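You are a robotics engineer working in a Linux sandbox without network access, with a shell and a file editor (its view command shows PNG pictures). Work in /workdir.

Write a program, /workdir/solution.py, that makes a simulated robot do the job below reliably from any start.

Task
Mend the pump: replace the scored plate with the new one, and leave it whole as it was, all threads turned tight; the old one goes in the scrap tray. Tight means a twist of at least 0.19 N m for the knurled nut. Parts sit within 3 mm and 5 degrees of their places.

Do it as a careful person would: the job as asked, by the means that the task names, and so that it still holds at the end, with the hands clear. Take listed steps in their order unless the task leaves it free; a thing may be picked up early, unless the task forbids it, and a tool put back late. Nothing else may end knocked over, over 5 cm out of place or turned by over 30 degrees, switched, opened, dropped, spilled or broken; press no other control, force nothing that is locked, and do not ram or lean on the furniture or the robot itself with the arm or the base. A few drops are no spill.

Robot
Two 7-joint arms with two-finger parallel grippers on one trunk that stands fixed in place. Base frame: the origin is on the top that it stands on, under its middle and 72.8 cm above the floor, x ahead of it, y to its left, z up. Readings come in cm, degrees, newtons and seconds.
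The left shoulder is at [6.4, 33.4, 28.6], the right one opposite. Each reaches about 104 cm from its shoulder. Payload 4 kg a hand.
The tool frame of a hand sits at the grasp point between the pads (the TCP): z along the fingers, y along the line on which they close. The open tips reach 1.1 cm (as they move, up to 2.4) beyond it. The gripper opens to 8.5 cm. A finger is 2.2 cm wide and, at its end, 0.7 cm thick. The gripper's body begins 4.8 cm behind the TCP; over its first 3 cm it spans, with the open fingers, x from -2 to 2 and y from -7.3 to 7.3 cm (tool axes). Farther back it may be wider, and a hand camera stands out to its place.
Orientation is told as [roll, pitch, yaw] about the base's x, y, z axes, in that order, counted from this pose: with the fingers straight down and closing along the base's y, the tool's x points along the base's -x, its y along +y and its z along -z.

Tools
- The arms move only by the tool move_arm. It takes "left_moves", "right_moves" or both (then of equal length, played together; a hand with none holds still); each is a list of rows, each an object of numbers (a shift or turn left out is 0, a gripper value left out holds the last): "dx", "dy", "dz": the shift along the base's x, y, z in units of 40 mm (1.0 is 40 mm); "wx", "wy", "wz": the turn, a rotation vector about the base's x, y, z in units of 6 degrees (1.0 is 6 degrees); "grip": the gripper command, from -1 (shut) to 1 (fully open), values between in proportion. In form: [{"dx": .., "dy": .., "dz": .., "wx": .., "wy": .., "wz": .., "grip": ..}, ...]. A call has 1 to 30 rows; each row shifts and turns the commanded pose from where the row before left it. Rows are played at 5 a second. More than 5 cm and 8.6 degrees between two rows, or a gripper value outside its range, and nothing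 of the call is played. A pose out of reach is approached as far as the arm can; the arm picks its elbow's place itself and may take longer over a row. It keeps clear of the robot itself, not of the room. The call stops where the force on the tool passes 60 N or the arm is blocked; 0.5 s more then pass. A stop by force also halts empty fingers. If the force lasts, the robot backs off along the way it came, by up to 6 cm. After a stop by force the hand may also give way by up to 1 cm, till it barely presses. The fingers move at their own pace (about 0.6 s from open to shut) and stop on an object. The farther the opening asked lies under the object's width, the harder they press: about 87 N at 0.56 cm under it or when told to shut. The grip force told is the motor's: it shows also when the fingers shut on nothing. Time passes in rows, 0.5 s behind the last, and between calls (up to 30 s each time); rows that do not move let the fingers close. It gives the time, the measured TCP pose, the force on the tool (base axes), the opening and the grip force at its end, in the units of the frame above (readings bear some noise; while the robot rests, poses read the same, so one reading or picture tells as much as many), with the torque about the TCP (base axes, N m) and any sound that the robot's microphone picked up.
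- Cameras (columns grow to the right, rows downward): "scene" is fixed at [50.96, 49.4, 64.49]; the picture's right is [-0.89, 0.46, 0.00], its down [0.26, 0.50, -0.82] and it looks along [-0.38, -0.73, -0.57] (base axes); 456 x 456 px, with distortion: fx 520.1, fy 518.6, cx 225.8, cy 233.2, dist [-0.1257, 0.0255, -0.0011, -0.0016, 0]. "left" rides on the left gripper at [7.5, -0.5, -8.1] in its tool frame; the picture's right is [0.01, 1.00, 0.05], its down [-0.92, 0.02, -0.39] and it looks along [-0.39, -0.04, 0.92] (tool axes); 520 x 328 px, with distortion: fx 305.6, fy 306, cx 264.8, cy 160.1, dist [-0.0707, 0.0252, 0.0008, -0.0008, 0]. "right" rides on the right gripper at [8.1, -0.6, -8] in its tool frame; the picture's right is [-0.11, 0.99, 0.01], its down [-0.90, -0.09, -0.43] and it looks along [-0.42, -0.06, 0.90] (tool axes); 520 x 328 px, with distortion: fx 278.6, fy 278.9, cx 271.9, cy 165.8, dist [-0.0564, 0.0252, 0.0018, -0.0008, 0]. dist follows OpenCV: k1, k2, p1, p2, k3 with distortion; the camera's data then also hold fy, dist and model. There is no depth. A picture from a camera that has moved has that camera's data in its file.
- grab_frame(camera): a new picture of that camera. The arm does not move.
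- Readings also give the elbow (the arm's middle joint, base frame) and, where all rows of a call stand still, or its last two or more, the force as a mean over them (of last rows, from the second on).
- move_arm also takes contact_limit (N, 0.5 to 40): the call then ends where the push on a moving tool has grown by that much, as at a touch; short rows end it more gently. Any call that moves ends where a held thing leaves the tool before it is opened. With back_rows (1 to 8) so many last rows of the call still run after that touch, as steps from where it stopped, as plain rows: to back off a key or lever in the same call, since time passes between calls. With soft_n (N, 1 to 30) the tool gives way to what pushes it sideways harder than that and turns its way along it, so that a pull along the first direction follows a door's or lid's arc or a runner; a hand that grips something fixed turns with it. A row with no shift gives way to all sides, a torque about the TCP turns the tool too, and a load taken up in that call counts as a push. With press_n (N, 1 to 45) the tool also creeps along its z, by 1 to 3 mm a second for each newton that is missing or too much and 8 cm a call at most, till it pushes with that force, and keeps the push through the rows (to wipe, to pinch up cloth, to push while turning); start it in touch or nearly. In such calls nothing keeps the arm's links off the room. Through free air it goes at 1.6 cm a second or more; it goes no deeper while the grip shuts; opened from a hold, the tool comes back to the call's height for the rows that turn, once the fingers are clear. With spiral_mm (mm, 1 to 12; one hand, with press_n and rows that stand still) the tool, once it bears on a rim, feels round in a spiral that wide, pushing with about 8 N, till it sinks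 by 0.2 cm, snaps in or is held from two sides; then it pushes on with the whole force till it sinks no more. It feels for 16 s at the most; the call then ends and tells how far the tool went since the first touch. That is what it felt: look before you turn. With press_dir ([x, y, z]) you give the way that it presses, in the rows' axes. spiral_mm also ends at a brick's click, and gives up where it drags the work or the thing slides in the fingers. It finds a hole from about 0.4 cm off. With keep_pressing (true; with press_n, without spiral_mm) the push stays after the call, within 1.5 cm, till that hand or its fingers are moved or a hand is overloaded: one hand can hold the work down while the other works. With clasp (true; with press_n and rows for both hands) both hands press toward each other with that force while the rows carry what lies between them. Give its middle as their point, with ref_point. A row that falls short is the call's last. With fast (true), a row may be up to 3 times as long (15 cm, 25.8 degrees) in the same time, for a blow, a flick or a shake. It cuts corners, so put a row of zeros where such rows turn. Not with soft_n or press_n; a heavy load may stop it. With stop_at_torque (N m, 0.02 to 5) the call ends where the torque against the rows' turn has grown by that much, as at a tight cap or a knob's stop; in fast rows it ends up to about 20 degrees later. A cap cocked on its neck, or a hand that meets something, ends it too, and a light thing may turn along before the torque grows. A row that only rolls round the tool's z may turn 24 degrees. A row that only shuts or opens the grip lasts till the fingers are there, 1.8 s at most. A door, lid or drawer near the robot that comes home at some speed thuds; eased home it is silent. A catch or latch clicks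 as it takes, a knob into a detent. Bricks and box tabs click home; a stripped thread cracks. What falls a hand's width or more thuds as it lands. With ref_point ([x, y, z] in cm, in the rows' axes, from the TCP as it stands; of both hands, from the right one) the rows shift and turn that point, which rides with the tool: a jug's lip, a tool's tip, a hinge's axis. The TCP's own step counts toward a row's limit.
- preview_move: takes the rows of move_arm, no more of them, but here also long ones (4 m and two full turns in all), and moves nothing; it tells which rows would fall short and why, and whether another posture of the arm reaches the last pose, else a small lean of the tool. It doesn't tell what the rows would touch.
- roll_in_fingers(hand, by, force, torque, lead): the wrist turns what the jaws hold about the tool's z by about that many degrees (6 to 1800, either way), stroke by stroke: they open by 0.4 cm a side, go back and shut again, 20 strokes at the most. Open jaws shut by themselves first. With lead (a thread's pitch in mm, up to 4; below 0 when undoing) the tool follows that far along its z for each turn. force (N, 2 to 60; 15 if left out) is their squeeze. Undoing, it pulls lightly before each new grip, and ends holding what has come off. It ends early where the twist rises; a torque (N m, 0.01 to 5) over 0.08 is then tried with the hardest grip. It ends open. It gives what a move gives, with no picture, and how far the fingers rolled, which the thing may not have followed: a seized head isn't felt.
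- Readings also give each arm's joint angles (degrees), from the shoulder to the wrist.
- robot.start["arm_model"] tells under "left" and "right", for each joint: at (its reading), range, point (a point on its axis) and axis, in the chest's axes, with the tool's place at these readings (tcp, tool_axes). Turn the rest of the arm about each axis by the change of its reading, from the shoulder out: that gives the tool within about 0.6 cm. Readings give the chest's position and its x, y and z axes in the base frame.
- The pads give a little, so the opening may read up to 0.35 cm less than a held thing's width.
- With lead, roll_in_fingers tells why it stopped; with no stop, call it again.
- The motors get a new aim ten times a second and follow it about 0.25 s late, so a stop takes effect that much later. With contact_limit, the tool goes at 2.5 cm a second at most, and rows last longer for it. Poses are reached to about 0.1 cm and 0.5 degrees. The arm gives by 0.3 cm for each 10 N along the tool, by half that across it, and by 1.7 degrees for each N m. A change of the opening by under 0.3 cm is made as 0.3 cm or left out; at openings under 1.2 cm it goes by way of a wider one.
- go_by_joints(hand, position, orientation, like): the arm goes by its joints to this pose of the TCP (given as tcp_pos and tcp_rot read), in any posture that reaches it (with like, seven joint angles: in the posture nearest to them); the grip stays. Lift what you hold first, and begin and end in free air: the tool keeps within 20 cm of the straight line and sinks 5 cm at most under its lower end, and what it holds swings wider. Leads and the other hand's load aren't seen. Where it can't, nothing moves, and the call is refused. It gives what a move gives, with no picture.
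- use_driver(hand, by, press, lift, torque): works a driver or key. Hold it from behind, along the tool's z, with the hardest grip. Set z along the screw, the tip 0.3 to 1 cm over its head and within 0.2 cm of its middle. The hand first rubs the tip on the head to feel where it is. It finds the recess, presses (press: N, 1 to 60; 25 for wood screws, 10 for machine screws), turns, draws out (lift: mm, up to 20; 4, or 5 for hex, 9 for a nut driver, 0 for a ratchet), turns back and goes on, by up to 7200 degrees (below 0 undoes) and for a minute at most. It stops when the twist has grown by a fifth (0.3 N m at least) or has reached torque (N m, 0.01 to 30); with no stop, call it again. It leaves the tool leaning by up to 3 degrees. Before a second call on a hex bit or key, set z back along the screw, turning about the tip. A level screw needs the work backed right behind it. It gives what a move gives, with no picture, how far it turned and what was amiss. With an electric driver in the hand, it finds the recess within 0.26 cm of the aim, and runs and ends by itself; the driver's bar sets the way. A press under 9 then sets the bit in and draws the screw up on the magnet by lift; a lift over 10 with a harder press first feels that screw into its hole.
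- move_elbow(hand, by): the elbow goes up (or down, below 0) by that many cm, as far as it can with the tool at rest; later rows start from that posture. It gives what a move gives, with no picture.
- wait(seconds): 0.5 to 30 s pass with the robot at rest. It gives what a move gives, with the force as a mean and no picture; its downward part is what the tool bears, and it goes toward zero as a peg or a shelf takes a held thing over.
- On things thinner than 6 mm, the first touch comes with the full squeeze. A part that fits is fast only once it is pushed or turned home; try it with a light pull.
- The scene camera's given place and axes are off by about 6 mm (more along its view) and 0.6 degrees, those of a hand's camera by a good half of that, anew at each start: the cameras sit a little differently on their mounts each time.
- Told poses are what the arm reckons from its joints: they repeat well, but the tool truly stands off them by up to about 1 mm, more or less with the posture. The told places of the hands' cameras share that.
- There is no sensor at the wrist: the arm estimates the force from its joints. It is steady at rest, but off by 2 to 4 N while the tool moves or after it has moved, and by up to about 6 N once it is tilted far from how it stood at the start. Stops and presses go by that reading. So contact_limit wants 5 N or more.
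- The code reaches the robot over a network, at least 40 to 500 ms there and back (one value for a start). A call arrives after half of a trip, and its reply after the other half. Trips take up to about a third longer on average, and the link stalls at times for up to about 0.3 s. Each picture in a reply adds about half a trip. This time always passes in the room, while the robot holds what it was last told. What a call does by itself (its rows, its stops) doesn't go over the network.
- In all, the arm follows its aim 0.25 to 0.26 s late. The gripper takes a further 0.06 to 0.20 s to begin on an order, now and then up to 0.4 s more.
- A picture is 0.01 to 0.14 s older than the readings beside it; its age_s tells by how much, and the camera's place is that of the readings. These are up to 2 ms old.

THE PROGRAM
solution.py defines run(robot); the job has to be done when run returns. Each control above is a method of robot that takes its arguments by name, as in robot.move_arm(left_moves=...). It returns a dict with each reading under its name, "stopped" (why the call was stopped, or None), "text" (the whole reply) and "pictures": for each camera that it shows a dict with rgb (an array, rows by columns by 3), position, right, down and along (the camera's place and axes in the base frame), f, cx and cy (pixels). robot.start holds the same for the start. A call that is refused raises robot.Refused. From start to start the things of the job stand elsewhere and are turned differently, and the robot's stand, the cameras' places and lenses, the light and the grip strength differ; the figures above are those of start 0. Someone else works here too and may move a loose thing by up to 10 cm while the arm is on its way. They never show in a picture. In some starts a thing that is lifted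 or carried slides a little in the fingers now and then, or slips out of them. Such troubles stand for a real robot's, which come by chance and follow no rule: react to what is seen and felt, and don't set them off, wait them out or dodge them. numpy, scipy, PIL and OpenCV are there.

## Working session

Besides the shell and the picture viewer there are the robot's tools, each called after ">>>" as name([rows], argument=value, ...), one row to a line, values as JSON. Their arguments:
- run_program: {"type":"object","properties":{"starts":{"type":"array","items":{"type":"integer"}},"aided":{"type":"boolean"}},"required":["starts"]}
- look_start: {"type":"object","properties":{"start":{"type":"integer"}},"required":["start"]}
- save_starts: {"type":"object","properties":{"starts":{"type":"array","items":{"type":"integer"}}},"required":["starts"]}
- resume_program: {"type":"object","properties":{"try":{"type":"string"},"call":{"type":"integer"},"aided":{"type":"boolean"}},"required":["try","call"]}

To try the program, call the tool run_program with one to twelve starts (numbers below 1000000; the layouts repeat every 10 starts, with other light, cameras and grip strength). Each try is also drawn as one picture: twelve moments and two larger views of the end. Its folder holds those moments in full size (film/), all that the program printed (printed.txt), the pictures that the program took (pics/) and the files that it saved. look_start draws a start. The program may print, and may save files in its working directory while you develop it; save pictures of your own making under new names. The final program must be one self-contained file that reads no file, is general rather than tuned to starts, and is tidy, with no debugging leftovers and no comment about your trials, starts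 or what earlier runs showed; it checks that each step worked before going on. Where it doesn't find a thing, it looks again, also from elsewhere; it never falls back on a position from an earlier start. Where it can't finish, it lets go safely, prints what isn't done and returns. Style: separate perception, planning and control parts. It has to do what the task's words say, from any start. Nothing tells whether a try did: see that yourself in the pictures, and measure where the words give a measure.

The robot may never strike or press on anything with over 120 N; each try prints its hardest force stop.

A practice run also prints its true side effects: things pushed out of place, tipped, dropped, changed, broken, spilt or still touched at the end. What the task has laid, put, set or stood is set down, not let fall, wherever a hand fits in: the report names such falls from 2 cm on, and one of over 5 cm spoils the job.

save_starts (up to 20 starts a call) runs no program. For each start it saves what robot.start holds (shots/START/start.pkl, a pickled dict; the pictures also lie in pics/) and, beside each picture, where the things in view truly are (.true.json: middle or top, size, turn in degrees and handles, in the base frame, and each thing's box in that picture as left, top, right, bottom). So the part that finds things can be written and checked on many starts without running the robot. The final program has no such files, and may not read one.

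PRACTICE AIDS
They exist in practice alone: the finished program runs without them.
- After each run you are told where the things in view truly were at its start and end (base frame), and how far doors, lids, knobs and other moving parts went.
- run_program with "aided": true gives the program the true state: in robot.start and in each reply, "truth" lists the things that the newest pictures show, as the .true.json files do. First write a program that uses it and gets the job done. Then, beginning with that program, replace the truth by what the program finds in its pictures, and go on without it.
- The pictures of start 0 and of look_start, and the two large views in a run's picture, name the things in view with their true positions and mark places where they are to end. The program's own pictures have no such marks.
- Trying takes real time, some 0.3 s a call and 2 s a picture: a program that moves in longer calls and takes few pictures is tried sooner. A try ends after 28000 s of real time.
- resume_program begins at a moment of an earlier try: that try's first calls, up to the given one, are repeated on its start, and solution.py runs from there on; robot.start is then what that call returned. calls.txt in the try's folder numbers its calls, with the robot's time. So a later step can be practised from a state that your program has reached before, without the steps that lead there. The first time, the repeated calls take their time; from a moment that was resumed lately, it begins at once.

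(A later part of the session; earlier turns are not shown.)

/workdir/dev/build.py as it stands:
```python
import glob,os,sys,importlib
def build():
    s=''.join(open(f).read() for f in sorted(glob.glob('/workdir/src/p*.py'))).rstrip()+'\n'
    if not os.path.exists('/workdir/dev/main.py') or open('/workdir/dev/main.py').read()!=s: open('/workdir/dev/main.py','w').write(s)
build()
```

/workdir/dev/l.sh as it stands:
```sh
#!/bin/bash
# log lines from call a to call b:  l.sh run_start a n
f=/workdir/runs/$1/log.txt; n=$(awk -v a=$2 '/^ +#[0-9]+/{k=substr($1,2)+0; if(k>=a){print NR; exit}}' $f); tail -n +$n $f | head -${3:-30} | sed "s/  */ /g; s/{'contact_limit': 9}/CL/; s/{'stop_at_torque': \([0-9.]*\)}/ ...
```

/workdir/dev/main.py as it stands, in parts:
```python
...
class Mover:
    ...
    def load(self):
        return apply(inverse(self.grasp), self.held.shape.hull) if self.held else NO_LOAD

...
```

```bash
cd /workdir && grep -n "^class \|    def \|^def " src/p5_control.py src/p6_job.py
```

```text
src/p5_control.py:5:class Mishap(Exception):
src/p5_control.py:9:class Missing(Mishap):
src/p5_control.py:13:class OutOfReach(Mishap):
src/p5_control.py:24:def rows_through(poses):
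src/p5_control.py:29:def paced(way, pace, turn_pace=8.0, most=None):
src/p5_control.py:39:class Arm:
src/p5_control.py:42:    def __init__(self, robot, hand):
src/p5_control.py:51:    def read(self, reply):
src/p5_control.py:58:    def look(self):
src/p5_control.py:62:    def wait(self, seconds):
src/p5_control.py:65:    def stand(self, bends):
src/p5_control.py:79:    def play(self, rows, **options):
src/p5_control.py:92:    def grip(self, opening):
src/p5_control.py:101:    def can_follow(self, way):
src/p5_control.py:105:    def follow(self, way, pace, turn_pace=8.0, **options):
src/p5_control.py:108:    def go(self, target, pace=1.2, within=0.06):
src/p5_control.py:119:    def feel_to(self, target, pace=0.3):
src/p5_control.py:127:    def ease_to(self, target, slack, spin):
src/p5_control.py:141:    def roll(self, angle, turn_pace=8.4, **options):
src/p5_control.py:145:    def press(self, force):
src/p5_control.py:153:    def aim_lower(self, depth):
src/p5_control.py:160:    def wrist_is_straight(self):
src/p5_control.py:163:    def lift_elbow(self):
src/p5_control.py:169:class Mover:
src/p5_control.py:172:    def __init__(self, robot):
src/p5_control.py:183:    def load(self):
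src/p5_control.py:186:    def unfold(self, hand):
src/p5_control.py:195:    def use(self, hand):
src/p5_control.py:201:    def withdraw(self):
src/p5_control.py:205:    def above(self, tool, opening=None):
src/p5_control.py:209:    def trying(self, tool):
src/p5_control.py:217:    def travel(self, goal, within=0.3):
src/p5_control.py:231:    def look(self):
src/p5_control.py:238:    def look_at(self, target, distance, facing=None):
src/p5_control.py:251:    def hand_to_see(self, target):
src/p5_control.py:252:        def cost(arm):
src/p5_control.py:257:    def survey(self):
src/p5_control.py:278:    def feel_bench(self):
src/p5_control.py:290:    def calibrate(self):
src/p5_control.py:311:    def check_pump(self, view):
src/p5_control.py:316:    def look_at_pump(self):
src/p5_control.py:324:    def find_pump(self):
src/p5_control.py:340:    def find_tray(self):
src/p5_control.py:356:    def find(self, part):
src/p5_control.py:377:    def seek(self, part, target, distance, radius):
src/p5_control.py:393:class Fitter(Mover):
src/p5_control.py:397:    def __init__(self, robot):
src/p5_control.py:404:    def attempt(self, step, *arguments):
src/p5_control.py:419:    def recover(self):
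src/p5_control.py:435:    def rise(self, least=0.0):
src/p5_control.py:451:    def see(self, part, within=np.inf):
src/p5_control.py:462:    def close_on(self, part, grasp, hardest=False):
src/p5_control.py:485:    def take_up(self, part):
src/p5_control.py:489:    def check_hold(self, view):
src/p5_control.py:494:    def pick(self, part, move):
src/p5_control.py:507:    def put(self, part, move):
src/p5_control.py:513:    def set_down(self, part, move):
src/p5_control.py:528:    def insert(self, part, move):
src/p5_control.py:532:        def hover():
src/p5_control.py:558:    def let_go(self, part):
src/p5_control.py:564:    def shove(self, part):
src/p5_control.py:585:    def retrieve(self, part):
src/p5_control.py:595:    def bring(self, part, place):
src/p5_control.py:618:    def slide_pump(self, goal, slack=1.2):
src/p5_control.py:642:    def grip_nut(self, nut, way, hardest):
src/p5_control.py:662:    def turn_nut(self, nut, angle, step=360):
src/p5_control.py:676:    def hold_harder(self, by=13):
src/p5_control.py:679:    def loosen(self, nut):
src/p5_control.py:694:    def unscrew(self, nut):
src/p5_control.py:711:    def comes_off(self, nut):
src/p5_control.py:723:    def screw_down(self, nut):
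src/p5_control.py:739:    def strain(self, nut):
src/p5_control.py:761:    def tighten(self, nut):
src/p5_control.py:778:def surely_over(readings, value, doubt):
src/p5_control.py:783:def carried_along(part, before, tool):
src/p6_job.py:8:class Repair(Fitter):
src/p6_job.py:11:    def __init__(self, robot):
src/p6_job.py:15:    def find_things(self):
src/p6_job.py:27:    def set_up(self):
src/p6_job.py:35:    def reserve_room(self, hand):
src/p6_job.py:42:    def take_station(self):
src/p6_job.py:46:    def take_off(self, part):
src/p6_job.py:52:    def scrap(self, part):
src/p6_job.py:60:    def fit(self, part):
src/p6_job.py:67:    def put_back(self):
src/p6_job.py:71:    def steps(self):
src/p6_job.py:84:    def give_up(self):
src/p6_job.py:99:def run(robot):
```

```bash
cd /workdir && sed -n 1,642p src/p5_control.py
```

```text
# ======================================================================================
# Control
# ======================================================================================

class Mishap(Exception):
    """A step did not work, and may be tried anew."""


class Missing(Mishap):
    """A search of the whole bench was in vain."""


class OutOfReach(Mishap):
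    """The arm has no way to a pose, and stays in free air."""


READY, FOLDED = (9.5, 71.6, 98.9), (-8.0, 40.0, 60.0)  # the bends of shoulder, elbow and wrist
STILL = {"dx": 0.0}
TIGHT = 0.19  # N m
# The camera's side, its distance, and how far beside the pump it is aimed.
CALIBRATION_LOOKS = [(-135, 21, 2), (-90, 33, -11), (-45, 21, -4), (45, 21, 4), (90, 33, 11), (135, 21, -2)]


def rows_through(poses):
    steps = [np.r_[(end - start)[:3, 3] / 4, rotation_between(start, end) / 6] for start, end in zip(poses, poses[1:])]
    return [dict(zip(("dx", "dy", "dz", "wx", "wy", "wz"), step.tolist())) for step in steps]


def paced(way, pace, turn_pace=8.0, most=None):
    """Poses along the way, one for each row. Downward it goes slowly enough for a stop by force to be gentle."""
    legs = list(zip(way, way[1:]))
    times = np.cumsum([0] + [max(*np.divide(difference(start, end), (pace, turn_pace)), (start - end)[2, 3] / 1.2, 1e-6)
                             for start, end in legs])
    count = min(int(np.ceil(times[-1])), most or np.inf)
    marks = np.interp(np.linspace(0, times[-1], count + 1), times, np.arange(len(way)))
    return [between(*legs[int(mark)], [mark % 1])[0] for mark in marks[:-1]] + [way[-1]]


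class Arm:
    """One arm with its gripper and its camera."""

    def __init__(self, robot, hand):
        self.robot, self.hand = robot, hand
        self.read(robot.start)
        self.mount = inverse(self.pose) @ View(robot.start["pictures"][hand]).pose
        self.azimuth = bearing(self.pose[:2, 3] - COLUMNS[hand])  # a direction in which it is known to have room
        self.sense = np.sign(robot.start["arm_model"][hand]["axis"][0][2])
        self.white, self.correction, self.level = None, np.eye(4), None
        self.loaded, self.pressed = False, 0.0

    def read(self, reply):
        position, angles, self.opening, self.squeeze, force, moment, self.joints = (
            reply[f"{self.hand}_{name}"]
            for name in ("tcp_pos", "tcp_rot", "grip_width", "gripper_force", "ft_force", "moment", "joint angles"))
        self.pose = frame(Rotation.from_euler("xyz", angles, degrees=True).as_matrix() * [-1, 1, -1], position)
        self.push, self.twist = force[2], moment[2]

    def look(self):
        picture = self.robot.grab_frame(camera=self.hand)["pictures"][self.hand]
        return View(picture, self.white, self.correction, self.pose, self.opening)

    def wait(self, seconds):
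        self.read(self.robot.wait(seconds=seconds))

    def stand(self, bends):
        """Go by the joints into a posture high above the bench. The robot doesn't always find the way at once."""
        pitches = np.cumsum(bends)
        up, out = np.array([UPPER_ARM, FOREARM, WRIST_TO_TCP]) @ direction(pitches)
        pose = (shift(*COLUMNS[self.hand], SHOULDER_LEVEL) @ turn(z=self.azimuth) @ shift(out, 0, up)
                @ turn(y=pitches[2] - 180) @ FINGERS_DOWN)
        for twist in (0, 10, -10, 25, -25):
            angles = Rotation.from_matrix((pose @ turn(z=-twist))[:3, :3] * [-1, 1, -1]).as_euler("xyz", degrees=True)
            like = np.array([self.sense * self.azimuth, bends[0], 0, bends[1], 0, bends[2], self.sense * twist])
            with contextlib.suppress(self.robot.Refused):
                return self.read(self.robot.go_by_joints(hand=self.hand, position=pose[:3, 3].tolist(),
                                                         orientation=angles.tolist(), like=like.tolist()))
        raise Mishap(f"the {self.hand} arm finds no way to its posture")

    def play(self, rows, **options):
        """Play rows. Tells whether they ran to their end."""
        for first in range(0, len(rows), 30):
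            reply = self.robot.move_arm(**{f"{self.hand}_moves": rows[first:first + 30]}, **options)
            self.read(reply)
            if self.loaded and (self.squeeze < 3 or "left the tool" in (reply["stopped"] or "")):
                self.loaded = False
                raise Mishap("a part slipped out of the fingers")
            if reply["stopped"]:
                self.pressed = 0.0
                return False
        return True

    def grip(self, opening):
        """Move the fingers, and stop pressing. Tells by how much the twist on the tool fell as they moved."""
        before = self.twist
        self.play([{"grip": float(2 * opening / FULLY_OPEN - 1)}, STILL])
        fall = before - self.twist
        if self.pressed:
            self.aim_lower(-self.pressed)
        return fall

    def can_follow(self, way):
        rows = rows_through(paced(way, 3.0, most=30))
        return "fall short" not in self.robot.preview_move(**{f"{self.hand}_moves": rows})["text"]

    def follow(self, way, pace, turn_pace=8.0, **options):
        return self.play(rows_through(paced(way, pace, turn_pace)) + [STILL], **options)

    def go(self, target, pace=1.2, within=0.06):
        """Go straight to a pose, and make up for what is missed."""
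        for _ in range(3):
            distance, angle = difference(self.pose, target)
            if distance < within and angle < 7 * within:
                return
            if not self.follow([self.pose, target], pace):
                raise Mishap("the arm was stopped")
        if difference(self.pose, target)[0] > within + 0.3:
            raise Mishap("the arm fell short")

    def feel_to(self, target, pace=0.3):
        """Go straight to a pose, or till something is in the way. Tells how far off it stays."""
        while True:
            before = self.pose
            arrived = self.follow([self.pose, target], pace, contact_limit=9)
            if arrived or difference(before, target)[0] - difference(self.pose, target)[0] < 0.12:
                return difference(self.pose, target)[0]

    def ease_to(self, target, slack, spin):
        """Slide a held part along its pins to a pose, wriggling it where it catches. Tells whether it got there."""
        for width in (0.1, 0.13, 0.2, 0.28, 0.2):
            if self.feel_to(target, 0.4) < slack + width:
                return True
            phases = np.arange(0, 721, 45)
            swell = np.sin(np.radians(phases / 4)) ** 2
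            x, y = 1.3 * width * swell * direction(phases).T
            pivot = shift(*self.pose[:3, 3])
            wriggle = (shift(x, y, np.clip((target - self.pose)[2, 3], -0.25, 0.15)) @ pivot
                       @ turn(z=spin * width * swell * np.sin(np.radians(1.5 * phases))) @ inverse(pivot) @ self.pose)
            self.play(rows_through([self.pose, *wriggle]))
        return False

    def roll(self, angle, turn_pace=8.4, **options):
        """Turn the tool about its own axis, anticlockwise from above. Tells whether it went all the way."""
        return self.follow(self.pose @ turn(z=-np.linspace(0, angle, 4)), 1.0, turn_pace, **options)

    def press(self, force):
        """Bear down with about this force, unless what is under the tool gives way."""
        height, wanted = self.pose[2, 3], self.push + force
        while wanted - self.push > 4 and self.pressed < force / 17 and self.pose[2, 3] > height - 0.15:
            self.aim_lower(min((wanted - self.push) / 25, 0.7))
            if not self.pressed:
                raise Mishap("the arm was stopped")

    def aim_lower(self, depth):
        """Aim the tool lower than it can go. The arm gives like a spring, and splays outward unless aimed inward."""
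        self.pressed += depth
        inward = unit(COLUMNS[self.hand] - self.pose[:2, 3])
        self.play(rows_through([np.eye(4), shift(*0.28 * depth * inward, -depth)]))

    @property
    def wrist_is_straight(self):
        return abs(self.joints[5]) < 14

    def lift_elbow(self):
        """Rolling the tool swings the elbow out to the side, which straightens the wrist. Bring it back up if need be."""
        if abs(self.joints[2]) > (10 if self.wrist_is_straight else 25):
            self.read(self.robot.move_elbow(hand=self.hand, by=15))


class Mover:
    """Moves one hand at a time about the bench, and looks at things with it."""

    def __init__(self, robot):
        self.robot = robot
        self.arms = {hand: Arm(robot, hand) for hand in COLUMNS}
        self.arm = None  # the one in use; the other is folded out of its way
        self.held, self.grasp = None, None
        self.scene = Scene()
        self.planner = Planner(self.scene)
        self.overviews = []
        self.pump_seen_by = None  # the arm that has seen the pump since it was last touched

    @property
    def load(self):
        return apply(inverse(self.grasp), self.held.shape.hull) if self.held else NO_LOAD

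    def unfold(self, hand):
        """Bring an arm into its working posture, and the other out of its way. This also rights a wrist that is bent over."""
        if self.arm is not self.arms[hand] or (self.arm.joints[5] < 0 and not self.held):
            if self.arm:
                self.withdraw()
                self.arm.stand(FOLDED)
            self.arm = self.arms[hand]
            self.arm.stand(READY)

    def use(self, hand):
        self.unfold(hand)
        if self.arm.level is None:
            self.calibrate()
        self.scene.level = self.arm.level

    def withdraw(self):
        place = COLUMNS[self.arm.hand] + 38 * direction(self.arm.azimuth)
        self.travel(shift(*place, 42) @ turn(z=self.arm.azimuth) @ FINGERS_DOWN)

    def above(self, tool, opening=None):
        return Terrain(self.scene).above(tool, opening or self.arm.opening, self.load, wary=False)

    @contextlib.contextmanager
    def trying(self, tool):
        """If something goes wrong at this pose of the tool, the planner is to shun it."""
        try:
            yield
        except Mishap:
            self.planner.refused.append((self.arm.hand, tool))
            raise

    def travel(self, goal, within=0.3):
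        """Go to a pose in free air."""
        arm = self.arm
        way = Terrain(self.scene).route(arm.hand, arm.pose, goal, arm.opening, self.load)
        arm.lift_elbow()
        with self.trying(goal):
            if way is None or not arm.can_follow(way):
                raise OutOfReach("the arm has no way to where it is needed")
            if not arm.follow(way, 2.0 if self.held else 3.0):
                raise Mishap("the arm was stopped")
            if arm.wrist_is_straight:
                arm.lift_elbow()
            arm.go(goal, within=within)

    def look(self):
        for view in self.overviews:
            view.forget()
        if self.held:
            self.held.pose = self.arm.pose @ inverse(self.grasp)
        return self.arm.look()

    def look_at(self, target, distance, facing=None):
        arm = self.arm
        for _ in range(5):
            cost, tool = self.planner.viewpoint(arm.hand, arm.pose, arm.mount, self.load, target, distance, facing)
            if not np.isfinite(cost):
                break
            with contextlib.suppress(OutOfReach):
                self.travel(tool)
                if not self.held and arm.opening < FULLY_OPEN - 0.5:
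                    arm.grip(FULLY_OPEN)
                return self.look()
        raise OutOfReach("the arm can't get a look")

    def hand_to_see(self, target):
        def cost(arm):
            look = self.planner.viewpoint(arm.hand, arm.pose, arm.mount, NO_LOAD, target, 25)[0]
            return look + self.planner.CHANGE_OF_HANDS * (arm is not self.arm)
        return (self.arm if self.held else min(self.arms.values(), key=cost)).hand

    def survey(self):
        """Look all round from high up, with each hand in turn, and map the bench."""
        for arm in self.arms.values():
            arm.follow([arm.pose, shift(z=max(38 - arm.pose[2, 3], 0)) @ arm.pose], 3.0)
            arm.stand(READY)
            arm.stand(FOLDED)
        views = [View(self.robot.grab_frame(camera="scene")["pictures"]["scene"])]
        views[0].white = white_of(views)
        for arm in self.arms.values():
            arm.stand(READY)
            for angle in (-135, 90, 90, 90):
                arm.roll(angle)
                views.append(arm.look())
            arm.roll(-135)
            arm.stand(FOLDED)
            arm.white = white_of(views[-4:])
            for view in views[-4:]:
                view.white = arm.white
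        self.arm, self.overviews = None, views
        self.scene.map_bench(views, [])

    def feel_bench(self):
        """The bench's height as the hand in use reckons it."""
        arm = self.arm
        tool = self.planner.bare_spot(arm.hand, arm.pose)
        arm.grip(3.0)
        self.travel(shift(z=2.5) @ tool)
        if arm.feel_to(shift(z=-2.5) @ tool) < 0.3:
            raise Mishap("the bench wasn't felt")
        level = arm.pose[2, 3] - fingertip(arm.opening)
        arm.go(shift(z=3) @ arm.pose, within=0.3)
        return level

    def calibrate(self):
        """Find how the camera of the hand in use sits, by looks all round the pump; at first, the pump's size too."""
        arm, scene = self.arm, self.scene
        first = all(other.level is None for other in self.arms.values())
        scene.level = self.feel_bench()
        scene.move_pump(scene.on_bench(scene.pump.pose))
        views = []
        for side, distance, aside in CALIBRATION_LOOKS:
            facing = bearing(scene.pump.centre[:2] - COLUMNS[arm.hand]) + side
            views.append(self.look_at(scene.pump.centre + at_height(aside * direction(facing + 90), 0), distance, facing))
        self.overviews += views
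        sightings = scene.pump_sightings(views)
        if len(sightings) >= 4:
            arm.correction, pose, size = calibrate(sightings, scene.assembly, scene.on_bench(sightings[0][1]), 0.04 * first)
            scene.resize(size)
            scene.stand_pump(pose)
        elif first:
            scene.forget_pump()
            raise Mishap("the pump wasn't seen from enough sides")
        arm.level, self.pump_seen_by = scene.level, None

    def check_pump(self, view):
        self.pump_seen_by = self.arm if self.scene.spot_pump(view) else None
        if not self.pump_seen_by:
            raise Mishap("the pump isn't where it was")

    def look_at_pump(self):
        """Make sure of the pump's pose, from other sides if need be."""
        scene = self.scene
        facings = [None, *heading(scene.pump.pose) + np.array([0, 90, 180, 270])]
        if not any(scene.spot_pump(self.look_at(scene.pump.centre, 28, facing)) for facing in facings):
            raise Mishap("the pump isn't to be seen")
        self.pump_seen_by = self.arm

    def find_pump(self):
        scene = self.scene
        hints = scene.sightings(scene.assembly, self.overviews, scene.level, np.arange(0, 360, 10))[:4]
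        for pose in hints + [shift(*place, scene.level) for place in scene.bench.stations([25, 0])]:
            target = pose[:3, 3] + 4 * UP
            self.unfold(self.hand_to_see(target))
            view = self.look_at(target, 30)
            scene.stand_pump(scene.on_bench(pose))
            match = scene.match_pump(view, 14, np.arange(0, 360, 8), FREE)
            if match.support > SURE and tilt(match.pose) < 8 and abs(match.pose[2, 3]) < 5:
                scene.stand_pump(scene.on_bench(match.pose))
                scene.map_bench(self.overviews + [view], scene.things())
                return
            scene.forget_pump()
        raise Mishap("the pump isn't to be seen")

    def find_tray(self):
        """Look for the tray where it was or seems to be, from several sides; else all over the bench."""
        scene = self.scene
        hinted = scene.tray.pose is not None or scene.spot_tray(self.overviews)
        for place in [scene.tray.centre[:2]] if hinted else scene.bench.stations(scene.pump.centre):
            target, views = np.append(place, scene.level + TRAY_HEIGHT), []
            self.use(self.hand_to_see(target))
            for facing in (None, 0, 120, 240) if hinted else (None,):
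                views.append(self.look_at(target, 32, facing))
                views[-1].clear = views[-1].sight_past(scene.parts_that_are("held"))
                if scene.spot_tray(views):
                    self.overviews += views
                    return
        scene.tray.pose = None
        raise Mishap("the scrap tray isn't to be seen")

    def find(self, part):
        """Look for a part: where it was last or seems to be, and then all over the bench."""
        scene, dismissed = self.scene, []
        if part.pose is None:
            hints = scene.sightings(part.shape, self.overviews, scene.level + 1, np.arange(0, 180, 10))[:4]
        else:
            hints = [part.pose]
        targets = [pose[:3, 3] for pose in hints or [scene.pump.pose]]
        for target in targets + list(at_height(scene.bench.stations(targets[0] + 5), scene.level)):
            views, matches = self.seek(part, target, 30, 22)
            for match in distinct(dismissed + matches, 2)[len(dismissed):][:3]:
                dismissed.append(match)
                if part.is_round or match.support < BEYOND_DOUBT:
                    match = best_of(self.seek(part, replace(part, pose=match.pose).centre, 21, 1.5)[1])
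                if match.support > (SEEN if part.is_round else SURE):
                    scene.place(part, match.pose)
                    scene.spot_neighbours(part, views)
                    self.overviews += views
                    return
        raise Missing(f"the {part.name} isn't to be seen on the bench")

    def seek(self, part, target, distance, radius):
        """Looks from all round a target, and the matches of a part in them. For a plate, one clear look will do."""
        views, matches = [], []
        self.use(self.hand_to_see(target))
        outward = bearing(target[:2] - COLUMNS[self.arm.hand])
        for facings in ([None], outward + np.array([-115, 0, 115])):
            for facing in facings:
                with contextlib.suppress(OutOfReach):
                    views.append(self.look_at(target, distance, facing))
            if len(views) > part.is_round:
                matches = self.scene.locate(part, views, target, radius)
            if best_of(matches).support > BEYOND_DOUBT:
                break
        return views, matches


class Fitter(Mover):
    """Handles the pump's parts."""
    ATTEMPTS = 16

    def __init__(self, robot):
        super().__init__(robot)
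        self.hold_down = 10  # the force on a nut that keeps the pump from turning on the bench
        self.twists = {}  # those measured on each nut
        self.misses = 0  # how often the held part failed to go into its seat
        self.troubles = (Mishap, robot.Refused, ValueError, IndexError)  # the last two come of an empty search

    def attempt(self, step, *arguments):
        """Do a step, anew after each mishap. Raises the last mishap if it never works."""
        failures = 0
        self.planner.refused.clear()
        while True:
            try:
                if failures:
                    self.recover()
                return step(*arguments)
            except self.troubles as trouble:
                failures += self.ATTEMPTS // 2 if isinstance(trouble, Missing) else 1
                if failures >= self.ATTEMPTS:
                    raise
                print(f"Trying anew, as {trouble}.")

    def recover(self):
        """Take note of a dropped part, bring the hand up into free air, and see whether the pump was moved."""
        arm, part = self.arm, self.held
        if not arm:
            return
        if part and not arm.loaded:
            self.scene.drop(part, arm.pose @ inverse(self.grasp))
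            self.held = self.pump_seen_by = None
            arm.wait(2.0)
        if not self.held and (part or arm.squeeze > 3 or arm.pressed):
            arm.grip(min(arm.opening + 1.2, FULLY_OPEN))
        self.rise()
        if arm.level is not None and not self.pump_seen_by:
            with contextlib.suppress(Mishap):
                self.look_at_pump()

    def rise(self, least=0.0):
        """Lift the hand and its load clear of the things; where the other arm bars that, a little away from it."""
        arm = self.arm
        target = self.above(shift(z=least) @ arm.pose)
        if difference(arm.pose, target)[0] < 0.3:
            return
        away = shift(*unit(arm.pose[:2, 3] + COLUMNS[arm.hand] - sum(COLUMNS.values())))
        if self.held:
            if not any(arm.ease_to(pose, 0.4, self.held.wriggle) for pose in (target, away @ target)):
                raise Mishap(f"the {self.held.name} doesn't come free")
            return
        try:
            arm.go(target, within=0.3)
        except Mishap:
            arm.go(away @ target, within=0.5)

    def see(self, part, within=np.inf):
        """Look at a part from here, where it should not be farther off than given."""
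        view, before = self.look(), part.pose
        if difference(part.pose, self.scene.seat_of(part))[0] < 3:
            self.check_pump(view)
        if not self.scene.spot(part, view):
            part.state = "lost"
            raise Mishap(f"the {part.name} isn't where it was")
        if length(apply(part.pose, part.shape.hull) - apply(before, part.shape.hull)).max() > within:
            raise Mishap(f"the {part.name} has moved")

    def close_on(self, part, grasp, hardest=False):
        """Bring the fingers down round a part, guided by sight, and close them."""
        arm = self.arm
        tool, width = part.pose @ grasp, part.width_in(grasp)
        opening = Terrain(self.scene, [part]).opening_at(tool, width)
        hover = shift(z=max(self.above(tool, opening)[2, 3] - tool[2, 3], 3.5))
        self.travel(hover @ tool)
        arm.grip(opening)
        for within, lift in ((2.0, hover), (0.6, np.eye(4))):
            before = part.pose
            with self.trying(tool):
                self.see(part, within)
                tool = carried_along(part, before, tool)
                arm.go(lift @ tool)
                if lift is hover and arm.feel_to(tool, 0.5) > 0.3:
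                    raise Mishap(f"the fingers didn't get round the {part.name}")
        if length(part.centre - self.scene.pump.centre) < 9:
            self.pump_seen_by = None
        with self.trying(tool):
            arm.grip(0 if hardest else max(width - 0.5, 0))
            if arm.squeeze < 5 or abs(arm.opening - width) > 0.45:
                raise Mishap(f"the fingers didn't close on the {part.name}")

    def take_up(self, part):
        self.held, self.grasp, part.state = part, inverse(part.pose) @ self.arm.pose, "held"
        self.arm.loaded, part.fell, self.misses = True, False, 0

    def check_hold(self, view):
        if not self.scene.spot_held(self.held, view, self.arm.pose):
            raise Mishap(f"the {self.held.name} isn't to be seen in the fingers")
        self.grasp = inverse(self.held.pose) @ self.arm.pose

    def pick(self, part, move):
        self.use(move.hand)
        if move.place == "seat" and self.pump_seen_by is not self.arm:
            self.look_at_pump()
        if part.is_nut and part.state == "seated":
            self.unscrew(part)
        else:
            self.close_on(part, move.grasp)
            self.scene.note_spin(part)
            self.take_up(part)
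        self.rise()
        self.check_hold(self.look())

    def put(self, part, move):
        (self.insert if move.place == "seat" else self.set_down)(part, move)
        self.let_go(part)
        self.rise(3.5)
        self.see(part)

    def set_down(self, part, move):
        """Lower the held part till it touches the bench or the tray's floor."""
        arm, wary = self.arm, shift(z=(TRAY_HEIGHT + 1) * (move.place == "tray"))
        self.travel(self.above(wary @ move.goal @ self.grasp))
        self.check_hold(self.look())
        tool = move.goal @ self.grasp
        arm.go(self.above(wary @ tool), within=0.2)
        if arm.feel_to(shift(z=-0.12) @ tool) > 0.6:
            if move.place == "tray":
                self.rise(3)
                self.find_tray()
            else:
                self.scene.note_obstacle(part, move.goal)
            raise Mishap(f"something is in the way of the {part.name}")

    def insert(self, part, move):
        """Lower the held part into its seat; a nut, onto the start of its thread."""
        arm, scene = self.arm, self.scene

        def hover():
            self.travel(self.above(part.twin_near(scene.seat_of(part), move.goal) @ self.grasp))
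            return self.look()

        if self.pump_seen_by is not arm and not part.is_round:
            self.look_at_pump()
        view = hover()
        self.check_hold(view)
        if part.is_round:
            self.check_pump(view)
        elif not scene.shows_pump(view):  # a plate may hide all of it
            if not scene.shows_pump(self.look_at(scene.pump.centre, 28)):
                self.look_at_pump()
            self.check_hold(hover())
        tool = part.twin_near(scene.seat_of(part), part.pose) @ self.grasp
        entry = shift(z=part.design.entry * part.scale - part.seat[2, 3] + 0.3) @ tool
        arm.go(shift(z=arm.pose[2, 3] - tool[2, 3]) @ tool, within=0.2)
        self.pump_seen_by = None
        if arm.feel_to(entry, 0.5) < 0.3:
            arm.go(entry)
            end, slack = (0.4, 0.45) if part.is_nut else (-0.08, 0.12)
            if arm.ease_to(shift(z=end) @ tool, slack, part.wriggle):
                return
        self.misses += 1
        raise Mishap(f"the {part.name} doesn't go into its seat")

    def let_go(self, part):
        arm = self.arm
        part.pose, part.state = arm.pose @ inverse(self.grasp), "loose"
        self.held, arm.loaded = None, False
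        arm.grip(Terrain(self.scene, [part]).opening_at(arm.pose, part.width_in(self.grasp)))

    def shove(self, part):
        """Shove a part that the fingers can't get round."""
        move = self.planner.shove(part, self.arm.hand)
        if not np.isfinite(move.cost):
            part.state = "lost"
            raise Mishap(f"no hand can get at the {part.name}")
        self.use(move.hand)
        arm, tool = self.arm, part.pose @ move.grasp
        self.travel(self.above(shift(z=3.5) @ tool, 4.0))
        arm.grip(4.0)
        self.see(part, 0.7)
        self.planner.refused.append((arm.hand, tool))
        arm.grip(NEARLY_SHUT)
        arm.feel_to(shift(z=-1) @ tool)
        arm.press(7)
        offset = (move.goal @ move.grasp - tool)[:2, 3]
        part.pose, part.state, self.pump_seen_by = move.goal, "lost", None
        arm.follow([arm.pose, shift(*offset) @ arm.pose], 0.4, contact_limit=18)
        arm.grip(NEARLY_SHUT)
        self.rise(6)

    def retrieve(self, part):
        """Find a lost part; it may just have fallen into its seat."""
        if self.scene.is_in_seat(part):
            self.use(self.hand_to_see(part.centre))
            guess, view = replace(part), self.look_at(part.centre, 22)
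            self.check_pump(view)
            if self.scene.spot(guess, view) and guess.state == "seated":
                return self.scene.place(part, guess.pose)
        self.find(part)

    def bring(self, part, place):
        """Bring a part to its seat, into the tray or onto the bench.

        If it fell where it is to stay, set it down anew. If it keeps missing its seat, grasp it anew from the bench.
        """
        for _ in range(14):
            if part.state == "lost":
                self.retrieve(part)
            there = self.scene.is_at(part, place)
            if there and (not part.fell or part.is_nut or place == "bench"):
                return
            next_place = "bench" if self.held and self.misses > 2 else place
            move = self.planner.move(part, next_place, self.arm.hand, self.grasp if self.held else None)
            if np.isfinite(move.cost):
                (self.put if self.held else self.pick)(part, move)
            elif there:
                return
            elif part.state == "loose":
                self.shove(part)
            else:
                raise Mishap(f"no hand can move the {part.name}")
        raise Mishap(f"the {part.name} doesn't stay where it is put")

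    def slide_pump(self, goal, slack=1.2):
        """Slide the closed pump over the bench, as far toward the goal as a hand can, unless it stands near it."""
        scene = self.scene
        terrain = Terrain(scene, [scene.pump, *scene.parts_that_are("seated")])
        for pose in between(scene.pump.pose, scene.on_bench(goal), [1, 0.85, 0.7]):
            distance, angle = difference(scene.pump.pose, pose)
            if distance < slack and angle < 7 * slack:
                return
            move = self.planner.slide(terrain, pose, self.arm.hand)
            if np.isfinite(move.cost):
                break
        else:
            raise Mishap("no hand can slide the pump")
        self.use(move.hand)
        arm, cover = self.arm, scene.parts["cover"]
        self.close_on(cover, move.grasp)
        arm.go(scene.on_bench(pose) @ inverse(scene.pump.pose) @ arm.pose, 0.5, 0.08)
        scene.move_pump(scene.on_bench(pose))
        arm.grip(cover.width + 1.2)
        self.rise()
        self.check_pump(self.look())
        if difference(scene.pump.pose, pose)[0] > 1.2:
            raise Mishap("the pump didn't slide along")

    def grip_nut(self, nut, way, hardest):
```

```bash
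cd /workdir && cat src/p6_job.py
```

```text
# ======================================================================================
# The job
# ======================================================================================

STRIP_ORDER = ["coupling", "first nut", "second nut", "cover", "seal plate", "idler gear", "drive gear", "gear case"]


class Repair(Fitter):
    """The steps of the repair."""

    def __init__(self, robot):
        super().__init__(robot)
        self.home = self.station = None

    def find_things(self):
        scene = self.scene
        if scene.pump.pose is None:
            self.find_pump()
        self.use(self.planner.station().hand or self.arm.hand)
        self.home = scene.pump.pose
        self.find_tray()
        new_plate = scene.parts["new plate"]
        self.find(new_plate)
        new_plate.pose = new_plate.twin_near(new_plate.pose, scene.pump.pose)
        scene.map_bench(self.overviews, scene.things([new_plate]))

    def set_up(self):
        """Stand the pump where one hand can work on it, and keep room on the bench for its parts."""
        self.station = self.planner.station()
        if not np.isfinite(self.station.cost):
            self.station = Move(0, self.arm.hand, goal=self.home)
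        self.take_station()
        self.reserve_room(self.station.hand)

    def reserve_room(self, hand):
        """The parts that can roll get the best places, unless that leaves no room for a plate."""
        places = {"scored plate": "tray", "new plate": "seat"}
        errands = [(part, places.get(name, "bench")) for name, part in self.scene.parts.items()]
        if not self.planner.reserve(sorted(errands, key=lambda errand: not errand[0].is_round), hand):
            self.planner.reserve([errand for errand in errands if not errand[0].is_round], hand)

    def take_station(self):
        self.slide_pump(self.station.goal)
        self.use(self.station.hand)

    def take_off(self, part):
        if part.is_nut and not self.held:
            self.take_station()
        self.bring(part, "bench")
        self.planner.reserved.pop(part, None)

    def scrap(self, part):
        if not self.held or self.scene.tray.pose is None:
            self.find_tray()
        self.bring(part, "tray")
        self.find_tray()
        if not self.scene.is_at(part, "tray"):
            raise Mishap(f"the {part.name} isn't in the tray")

    def fit(self, part):
        self.planner.reserved.clear()
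        self.bring(part, "seat")
        if part.is_nut:
            self.take_station()
            self.tighten(part)

    def put_back(self):
        for slack in (0.15, 0.17, 0.2):
            self.slide_pump(self.home, slack)

    def steps(self):
        parts = self.scene.parts
        return [
            ("look round", self.survey),
            ("find the pump, the scrap tray and the new plate", self.find_things),
            ("make room for the work", self.set_up),
            *[(f"take off the {name}", self.take_off, parts[name]) for name in STRIP_ORDER],
            ("put the scored plate in the scrap tray", self.scrap, parts["scored plate"]),
            *[(f"fit the {name}", self.fit, parts[name]) for name in ["new plate", *reversed(STRIP_ORDER)]],
            ("stand the pump where it stood", self.put_back),
            ("draw the hand back", self.withdraw),
        ]

    def give_up(self):
        """Set down what is held, on the bench or else right here, and draw the hand back."""
        with contextlib.suppress(*self.troubles):
            self.recover()
            if self.held:
                self.attempt(self.bring, self.held, "bench")
        with contextlib.suppress(*self.troubles):
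            if self.held:
                self.arm.feel_to(shift(z=-self.arm.pose[2, 3]) @ self.arm.pose)
                self.let_go(self.held)
        with contextlib.suppress(*self.troubles):
            if self.arm:
                self.attempt(self.withdraw)


def run(robot):
    repair = Repair(robot)
    steps = repair.steps()
    for done, (_, *step) in enumerate(steps):
        try:
            repair.attempt(*step)
        except repair.troubles as trouble:
            repair.give_up()
            print(f"Stopped, as {trouble}. Not done: " + "; ".join(words for words, *_ in steps[done:]) + ".")
            return
    print("The pump is mended.")
```

```bash
cd /workdir && cat dev/raw.py | head -40; cat dev/dv.py; ls runs/029_start283 | head -30; ls runs/029_start283/pics | grep -E "^(59|60|61|62)" | head -30
```

```text
import sys,glob,cv2,numpy as np
ims=[]; cols=3; s=1.0
for a in sys.argv[1:]:
    if '_' in a: run=a
    elif a[0]=='c': cols=int(a[1:])
    elif a[0]=='s': s=float(a[1:])
    else:
        im=cv2.imread(glob.glob(f'/workdir/runs/{run}/pics/{int(a):03d}_*.png')[0]); im=cv2.resize(im,None,fx=s,fy=s,interpolation=cv2.INTER_CUBIC); cv2.putText(im,f'{run[9:]} {a}',(3,16),0,0.6,(0,255,255),1); ims.append(im)
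H=max(i.shape[0] for i in ims); W=max(i.shape[1] for i in ims); A=np.zeros((-(-len(ims)//cols)*H,cols*W,3),np.uint8)
for k,im in enumerate(ims): r,c=divmod(k,cols); A[r*H:r*H+im.shape[0],c*W:c*W+im.shape[1]]=im
cv2.imwrite('/workdir/dev/a.png',A)
import sys; sys.path.insert(0,'/workdir/dev')
import build, main as M, numpy as np, cv2, json, glob, time, os
from main import *
from types import SimpleNamespace as NS
np.set_printoptions(precision=3,suppress=True,linewidth=170)
def pic(f):
    c=json.load(open(f[:-4]+'.json')); c['rgb']=cv2.imread(f)[...,::-1].copy(); return c
def truth(f):
    try: return json.load(open(f[:-4]+'.true.json')) or []
    except FileNotFoundError: return []
def tpose(t,h=None):
    return shift(*t['centre'][:2],t['centre'][2]-(h or t['size'][2])/2)@turn(z=t['yaw'])
def draw(view,items,around=(),sc=2,label=''):
    im=cv2.resize(view.picture['rgb'][...,::-1],None,fx=sc,fy=sc,interpolation=cv2.INTER_CUBIC).copy()
    cs,_=cv2.findContours(view.clear,cv2.RETR_LIST,cv2.CHAIN_APPROX_SIMPLE); cv2.drawContours(im,[(c*sc).astype(np.int32) for c in cs],-1,(255,128,0),1)
    for shape,pose in items:
        e=view.edges_of(shape,pose,[t for t in around if t.shape is not shape])
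        if not len(e): continue
        p=view.project(apply(pose,e)); o=view.edge_offsets(p,1.5)
        for (u,v),d in zip(p[:,0],o): cv2.circle(im,(int((u+.5)*sc*16-8),int((v+.5)*sc*16-8)),12,(0,255,0) if abs(d)<0.8 else (0,0,255),-1,cv2.LINE_AA,4)
    cv2.putText(im,label,(3,16),0,0.6,(0,255,255),1); return im
def crop(im,view,shape,pose,sc=2,size=480):
    p=view.project(apply(pose,shape.corners))*sc; c=(p.min(0)+p.max(0))/2; r=int(min(400,(p.max(0)-p.min(0)).max()/2*1.2+5))
    return cv2.resize(cv2.getRectSubPix(im,(2*r,2*r),tuple(map(float,np.clip(c,0,np.array(im.shape[1::-1])-1)))),(size,size),interpolation=cv2.INTER_AREA)
def mont(ims,cols,out='/workdir/dev/a.png'):
    H=max(i.shape[0] for i in ims); W=max(i.shape[1] for i in ims); rows=-(-len(ims)//cols); A=np.zeros((rows*H,cols*W,3),np.uint8)
    for k,im in enumerate(ims):
        r,c=divmod(k,cols); A[r*H:r*H+im.shape[0],c*W:c*W+im.shape[1]]=im
    cv2.imwrite(out,A)

import pickle
def Rof(rpy): return Rotation.from_euler('xyz',rpy,degrees=True).as_matrix()@np.diag([-1.,1,-1])
def load(run,opening=8.5,start=None):
    """views of an old run; the camera's place in the tool comes from the start's readings"""
    fs=sorted(glob.glob(run+'/pics/*.png')); out=[]
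    st=pickle.load(open(f'shots/{start}/start.pkl','rb')) if start is not None else None
    for cam in ('left','right','scene'):
        ps=[(f,pic(f)) for f in fs if cam in f.split('/')[-1]]
        if not ps: continue
        W=white_of([p for f,p in ps])
        if cam!='scene':
            if st: X=inverse(View(st['pictures'][cam],W).pose)@frame(Rof(st[cam+'_tcp_rot']),st[cam+'_tcp_pos'])
            else: c=View(ps[0][1],W).pose; X=inverse(c)@frame(Rof([0,0,0]),c[:3,3]+[8,0,-8.3])
        for f,p in ps:
            v=View(p,W) if cam=='scene' else View(p,W,tool=View(p,W).pose@X,opening=opening); v.f=f; v.cam=cam; out.append(v)
    return sorted(out,key=lambda v:v.f)

import shim
def view(run,f):
    if isinstance(f,int): f=glob.glob(f'{run}/pics/{f:03d}_*.png')[0]
    elif '/' not in f: f=f'{run}/pics/{f}'
    if os.path.exists(f[:-4]+'.pk'):
        w,c,t,o=pickle.load(open(f[:-4]+'.pk','rb'))
        if w is None:
            cam=f[:-4].split('_')[-1]; w=white_of([View(pic(g),None,c,*pickle.load(open(g[:-4]+'.pk','rb'))[2:]) for g in sorted(glob.glob(f'{run}/pics/*_{cam}.png')) if os.path.exists(g[:-4]+'.pk')][:4])
        v=View(pic(f),w,c,t,o); v.tool=t
    else: v=View(pic(f)); v.white=white_of([v])
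    v.f=f; return v
def seen(run):
    out=[]
    with open(run+'/seen.pkl','rb') as f:
        while True:
            try: out.append(pickle.load(f))
            except EOFError: return out
def T(f,name): return [t for t in truth(f) if t['name']==name and 'centre' in t]

def scene_at(run,n,name=None):
    """the scene as it was after picture n was used"""
    e=[x for x in seen(run) if int(x[0].split('_')[0])<=n and (name is None or x[1]==name or int(x[0].split('_')[0])<n)][-1]
    return scene_of(e)
def scene_of(e):
    sc=Scene(); sc.resize(e[3]); sc.tray.shape=tray_shape(20,12)
    for p in sc.parts.values(): p.state='lost'
    for nm,pose,st in e[4]:
        t=sc.parts.get(nm) or (sc.pump if nm=='pump' else sc.tray); t.pose=pose
        if st: t.state=st
    sc.level=sc.pump.pose[2,3]
    return sc
def show(items,cols=2,sc_=1.5):
    ims=[]
    for run,n in items:
        run='runs/'+run; sc=scene_at(run,n); v=view(run,n); th=sc.things([sc.tray])+sc.parts_that_are('held')
        ims.append(draw(v,[(t.shape,t.pose) for t in th],th,sc=sc_,label=f'{run[5:]} {n}'))
    mont(ims,cols)
__pycache__
calls.txt
film
film.png
log.txt
pics
printed.txt
prog.py
seen.pkl
solution.py
state_0.pkl
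state_105.pkl
state_128.pkl
state_149.pkl
state_285.pkl
state_29.pkl
state_411.pkl
state_430.pkl
state_447.pkl
state_464.pkl
state_485.pkl
state_505.pkl
state_538.pkl
state_727.pkl
596_right.json
596_right.pk
596_right.png
596_right.true.json
600_right.json
600_right.pk
600_right.png
600_right.true.json
603_right.json
603_right.pk
603_right.png
603_right.true.json
611_right.json
611_right.pk
611_right.png
611_right.true.json
616_right.json
616_right.pk
616_right.png
616_right.true.json
625_right.json
625_right.pk
625_right.png
625_right.true.json
```

```bash
cd /workdir && bash dev/l.sh 029_start283 544 30 200
```

```text
 #544 973.4 r 21 [25.95 28.22 21.04] [0.3 -0.5 -135.2] F [1 1 -1] Mz 0.08 w 7.36 0.0 q [71 52 -2 42 2 86 -28] 
 #545 974.9 r 2 [25.96 28.21 21.03] [0.3 -0.5 -135.2] F [1 1 -1] Mz 0.09 w 8.51 0.0 q [71 52 -2 42 2 86 -28] 
 596 spot_pump True 0.59/0.59/0.59x2 (22.52,26.52,-0.40 h-140.0 t0.0) ERR [-0.08 -0.08 -0.11] yaw -0.0 tt 0 0.1s
 close_on new plate (-0.16,0.00,2.29 h-0.0 t175.0)
 #548 979.0 r 15 [5.41 12.99 5.5 ] [-0.2 -5 -141.8] F [1 1 0] Mz 0.18 w 8.51 0.0 q [85 41 -4 99 -2 43 -49] 
 #549 980.4 r 2 [5.42 13 5.5 ] [-0.2 -5 -141.8] F [1 1 0] Mz 0.19 w 7.03 0.1 q [85 41 -4 99 -2 43 -49] 
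 600 spot new plate True 0.84/0.84/0.84x1 loose (5.31,12.76,-0.30 h-141.7 t0.1) ERR [-0.09 -0.14 0.01] yaw 0.3 tt 0 0.0s
 #551 981.6 r 2 [5.48 12.86 5.48] [0.3 -5 -141.9] F [1 0 0] Mz 0.22 w 7.03 0.1 q [86 41 -4 99 -2 43 -49] 
 #552 983.8 r 8 CL [5.39 12.87 1.95] [-0.2 -4.5 -141.3] F [0 0 2] Mz 0.26 w 7.03 0.1 q [86 45 -4 101 -2 38 -49] 
 603 spot new plate True 0.82/0.82/0.82x1 loose (5.28,12.76,-0.28 h-141.8 t0.2) ERR [-0.12 -0.14 0.02] yaw 0.2 tt 0 0.0s
 #554 985.0 r 2 [5.38 12.86 2 ] [0.3 -5 -141.9] F [1 0 -1] Mz 0.16 w 7.03 0.0 q [86 45 -4 100 -2 39 -49] 
 #555 986.4 r 2 [5.4 13.1 2.57] [0 -4.6 -141.9] F [0 -2 9] Mz 0.26 w 4.17 0.9 q [86 44 -4 100 -2 39 -49] 
MISHAP #555 the fingers didn't close on the new plate
Trying anew, as the fingers didn't close on the new plate.
 recover
 #556 987.7 r 3 [5.39 12.84 3.53] [0.3 -5 -141.9] F [1 -0 -2] Mz 0.04 w 4.12 0.0 q [86 43 -4 100 -2 41 -49] 
 #557 988.7 r 2 [5.4 13.07 4.19] [0.3 -5 -141.9] F [1 1 -1] Mz 0.06 w 4.12 0.1 q [86 43 -4 99 -2 42 -49] 
 plan move new plate seat Move(17,right,seat,(22.52,26.52,2.99 h-140.0 t0.0)) 0.0s
 pick new plate Move(17,right,seat,(22.52,26.52,2.99 h-140.0 t0.0))
 close_on new plate (-0.16,0.00,2.29 h180.0 t175.0)
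 #559 994.3 r 24 [5.41 12.85 5.46] [-0.3 5.4 38.2] F [1 0 0] Mz 0.06 w 4.12 0.0 q [58 53 -51 98 43 55 93] 
 #560 995.7 r 2 [5.4 12.86 5.46] [-0.3 5.4 38.2] F [1 0 0] Mz 0.06 w 7.03 0.0 q [58 53 -50 98 43 55 93] 
 611 spot new plate True 0.86/0.86/0.86x1 loose (5.21,12.94,-0.28 h-142.6 t0.2) ERR [-0.09 -0.06 0.02] yaw 0.4 tt 0 0.0s
 #562 997.0 r 2 [5.36 13.04 5.56] [-0.3 4.9 37.2] F [1 -0 -0] Mz 0.2 w 7.03 0.1 q [59 53 -50 98 43 54 92] 
 #563 998.0 r 2 [5.38 13.06 5.47] [-0.3 5.4 37.7] F [0 1 1] Mz 0.3 w 7.03 0.0 q [59 53 -50 97 43 55 93] 
 #564 999.0 r 2 [5.28 13.01 5.47] [0.2 4.9 37.2] F [2 0 0] Mz 0.2 w 7.03 0.1 q [59 53 -50 98 43 54 92] 
 #565 1001.2 r 8 CL [5.32 13.02 1.99] [-0.4 4.9 37.2] F [2 0 1] Mz 0.28 w 7.03 0.1 q [60 56 -47 99 46 50 90] 
 616 spot new plate True 0.84/0.84/0.84x1 loose (5.23,12.91,-0.28 h-142.7 t0.2) ERR [-0.07 -0.09 0.02] yaw 0.3 tt 0 0.0s
 #567 1002.8 r 2 [5.34 13.22 2.59] [-0.1 4.7 37.3] F [1 1 9] Mz 0.08 w 4.17 1.5 q [60 55 -48 99 46 51 90] 
MISHAP #567 the fingers didn't close on the new plate
```

```bash
cd /workdir && python dev/raw.py s0.9 c3 029_start283 596 600 603 611 616 625 && cp dev/a.png dev/b.png && ls runs/029_start278/pics | grep png | sed -n '/^5[6-9]\|^60/p' | tr '\n' ' '; python - <<'E'
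import json
for t in json.load(open('/workdir/runs/029_start283/pics/596_right.true.json')): print(t)
E
```

```text
564_right.png 569_right.png 572_right.png 577_right.png 581_right.png 587_right.png 598_right.png 601_right.png 605_right.png 608_right.png {'name': 'new plate', 'centre': [5.4, 12.9, 0.0], 'size': [14.0, 4.6, 0.7], 'yaw': -142.0, 'tilt': 0, 'foot_top_z': [-0.3, 0.4]}
{'name': 'gear case', 'centre': [16.1, -4.8, 0.4], 'size': [14.0, 4.9, 1.5], 'yaw': -95.0, 'tilt': 0, 'foot_top_z': [-0.3, 1.2]}
{'name': 'drive gear', 'centre': [38.1, 29.2, 2.4], 'size': [3.3, 3.2, 5.5], 'yaw': -111.0, 'tilt': 0, 'foot_top_z': [-0.3, 5.2]}
{'name': 'idler gear', 'centre': [14.1, 9.2, 1.2], 'size': [3.3, 3.2, 3.1], 'yaw': -123.0, 'tilt': 0, 'foot_top_z': [-0.3, 2.8]}
{'name': 'seal plate', 'centre': [22.2, 39.1, 0.0], 'size': [14.0, 5.2, 0.6], 'yaw': -140.0, 'tilt': 0, 'foot_top_z': [-0.3, 0.3]}
{'name': 'pump cover', 'centre': [44.1, 39.1, 0.3], 'size': [14.0, 5.5, 1.1], 'yaw': -125.0, 'tilt': 0, 'foot_top_z': [-0.3, 0.8]}
{'name': 'shaft coupling', 'centre': [41.9, 30.6, 1.2], 'size': [2.5, 2.5, 3.1], 'yaw': -78.0, 'tilt': 0, 'foot_top_z': [-0.3, 2.8]}
{'name': 'knurled nut', 'centre': [34.1, 33.0, 0.4], 'size': [2.6, 2.6, 1.5], 'yaw': 103.0, 'tilt': 0, 'foot_top_z': [-0.3, 1.2]}
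{'name': 'knurled nut', 'centre': [16.1, 15.1, 0.4], 'size': [2.6, 2.6, 1.5], 'yaw': -76.0, 'tilt': 0, 'foot_top_z': [-0.3, 1.2]}
{'name': 'scored plate', 'centre': [43.4, 62.0, 0.4], 'size': [14.0, 4.6, 0.7], 'yaw': -110.0, 'tilt': 0, 'foot_top_z': [0.1, 0.7]}
{'name': 'scrap tray', 'top': [43.4, 62.0, 0.1], 'size': [20.7, 10.8], 'yaw': -110.0}
{'name': 'pump base', 'centre': [22.6, 26.6, 4.0], 'size': [17.9, 9.4, 8.6], 'yaw': -140.0, 'tilt': 0, 'foot_top_z': [-0.3, 8.3]}
{'name': 'pump leaflet', 'centre': [46.0, 16.5, 13.9], 'size': [45.0, 20.6, 28.4], 'yaw': -148.0, 'tilt': 0, 'foot_top_z': [-0.3, 28.1]}
{'name': 'plate rest', 'centre': [0.4, 18.2, 0.5], 'size': [11.0, 6.0, 1.5], 'yaw': -162.0, 'tilt': 0, 'foot_top_z': [-0.3, 1.2]}
{'name': 'scrap tray', 'centre': [43.4, 62.0, 1.4], 'size': [21.3, 11.3, 3.4], 'yaw': -110.0, 'tilt': 0, 'foot_top_z': [-0.3, 3.1]}
```

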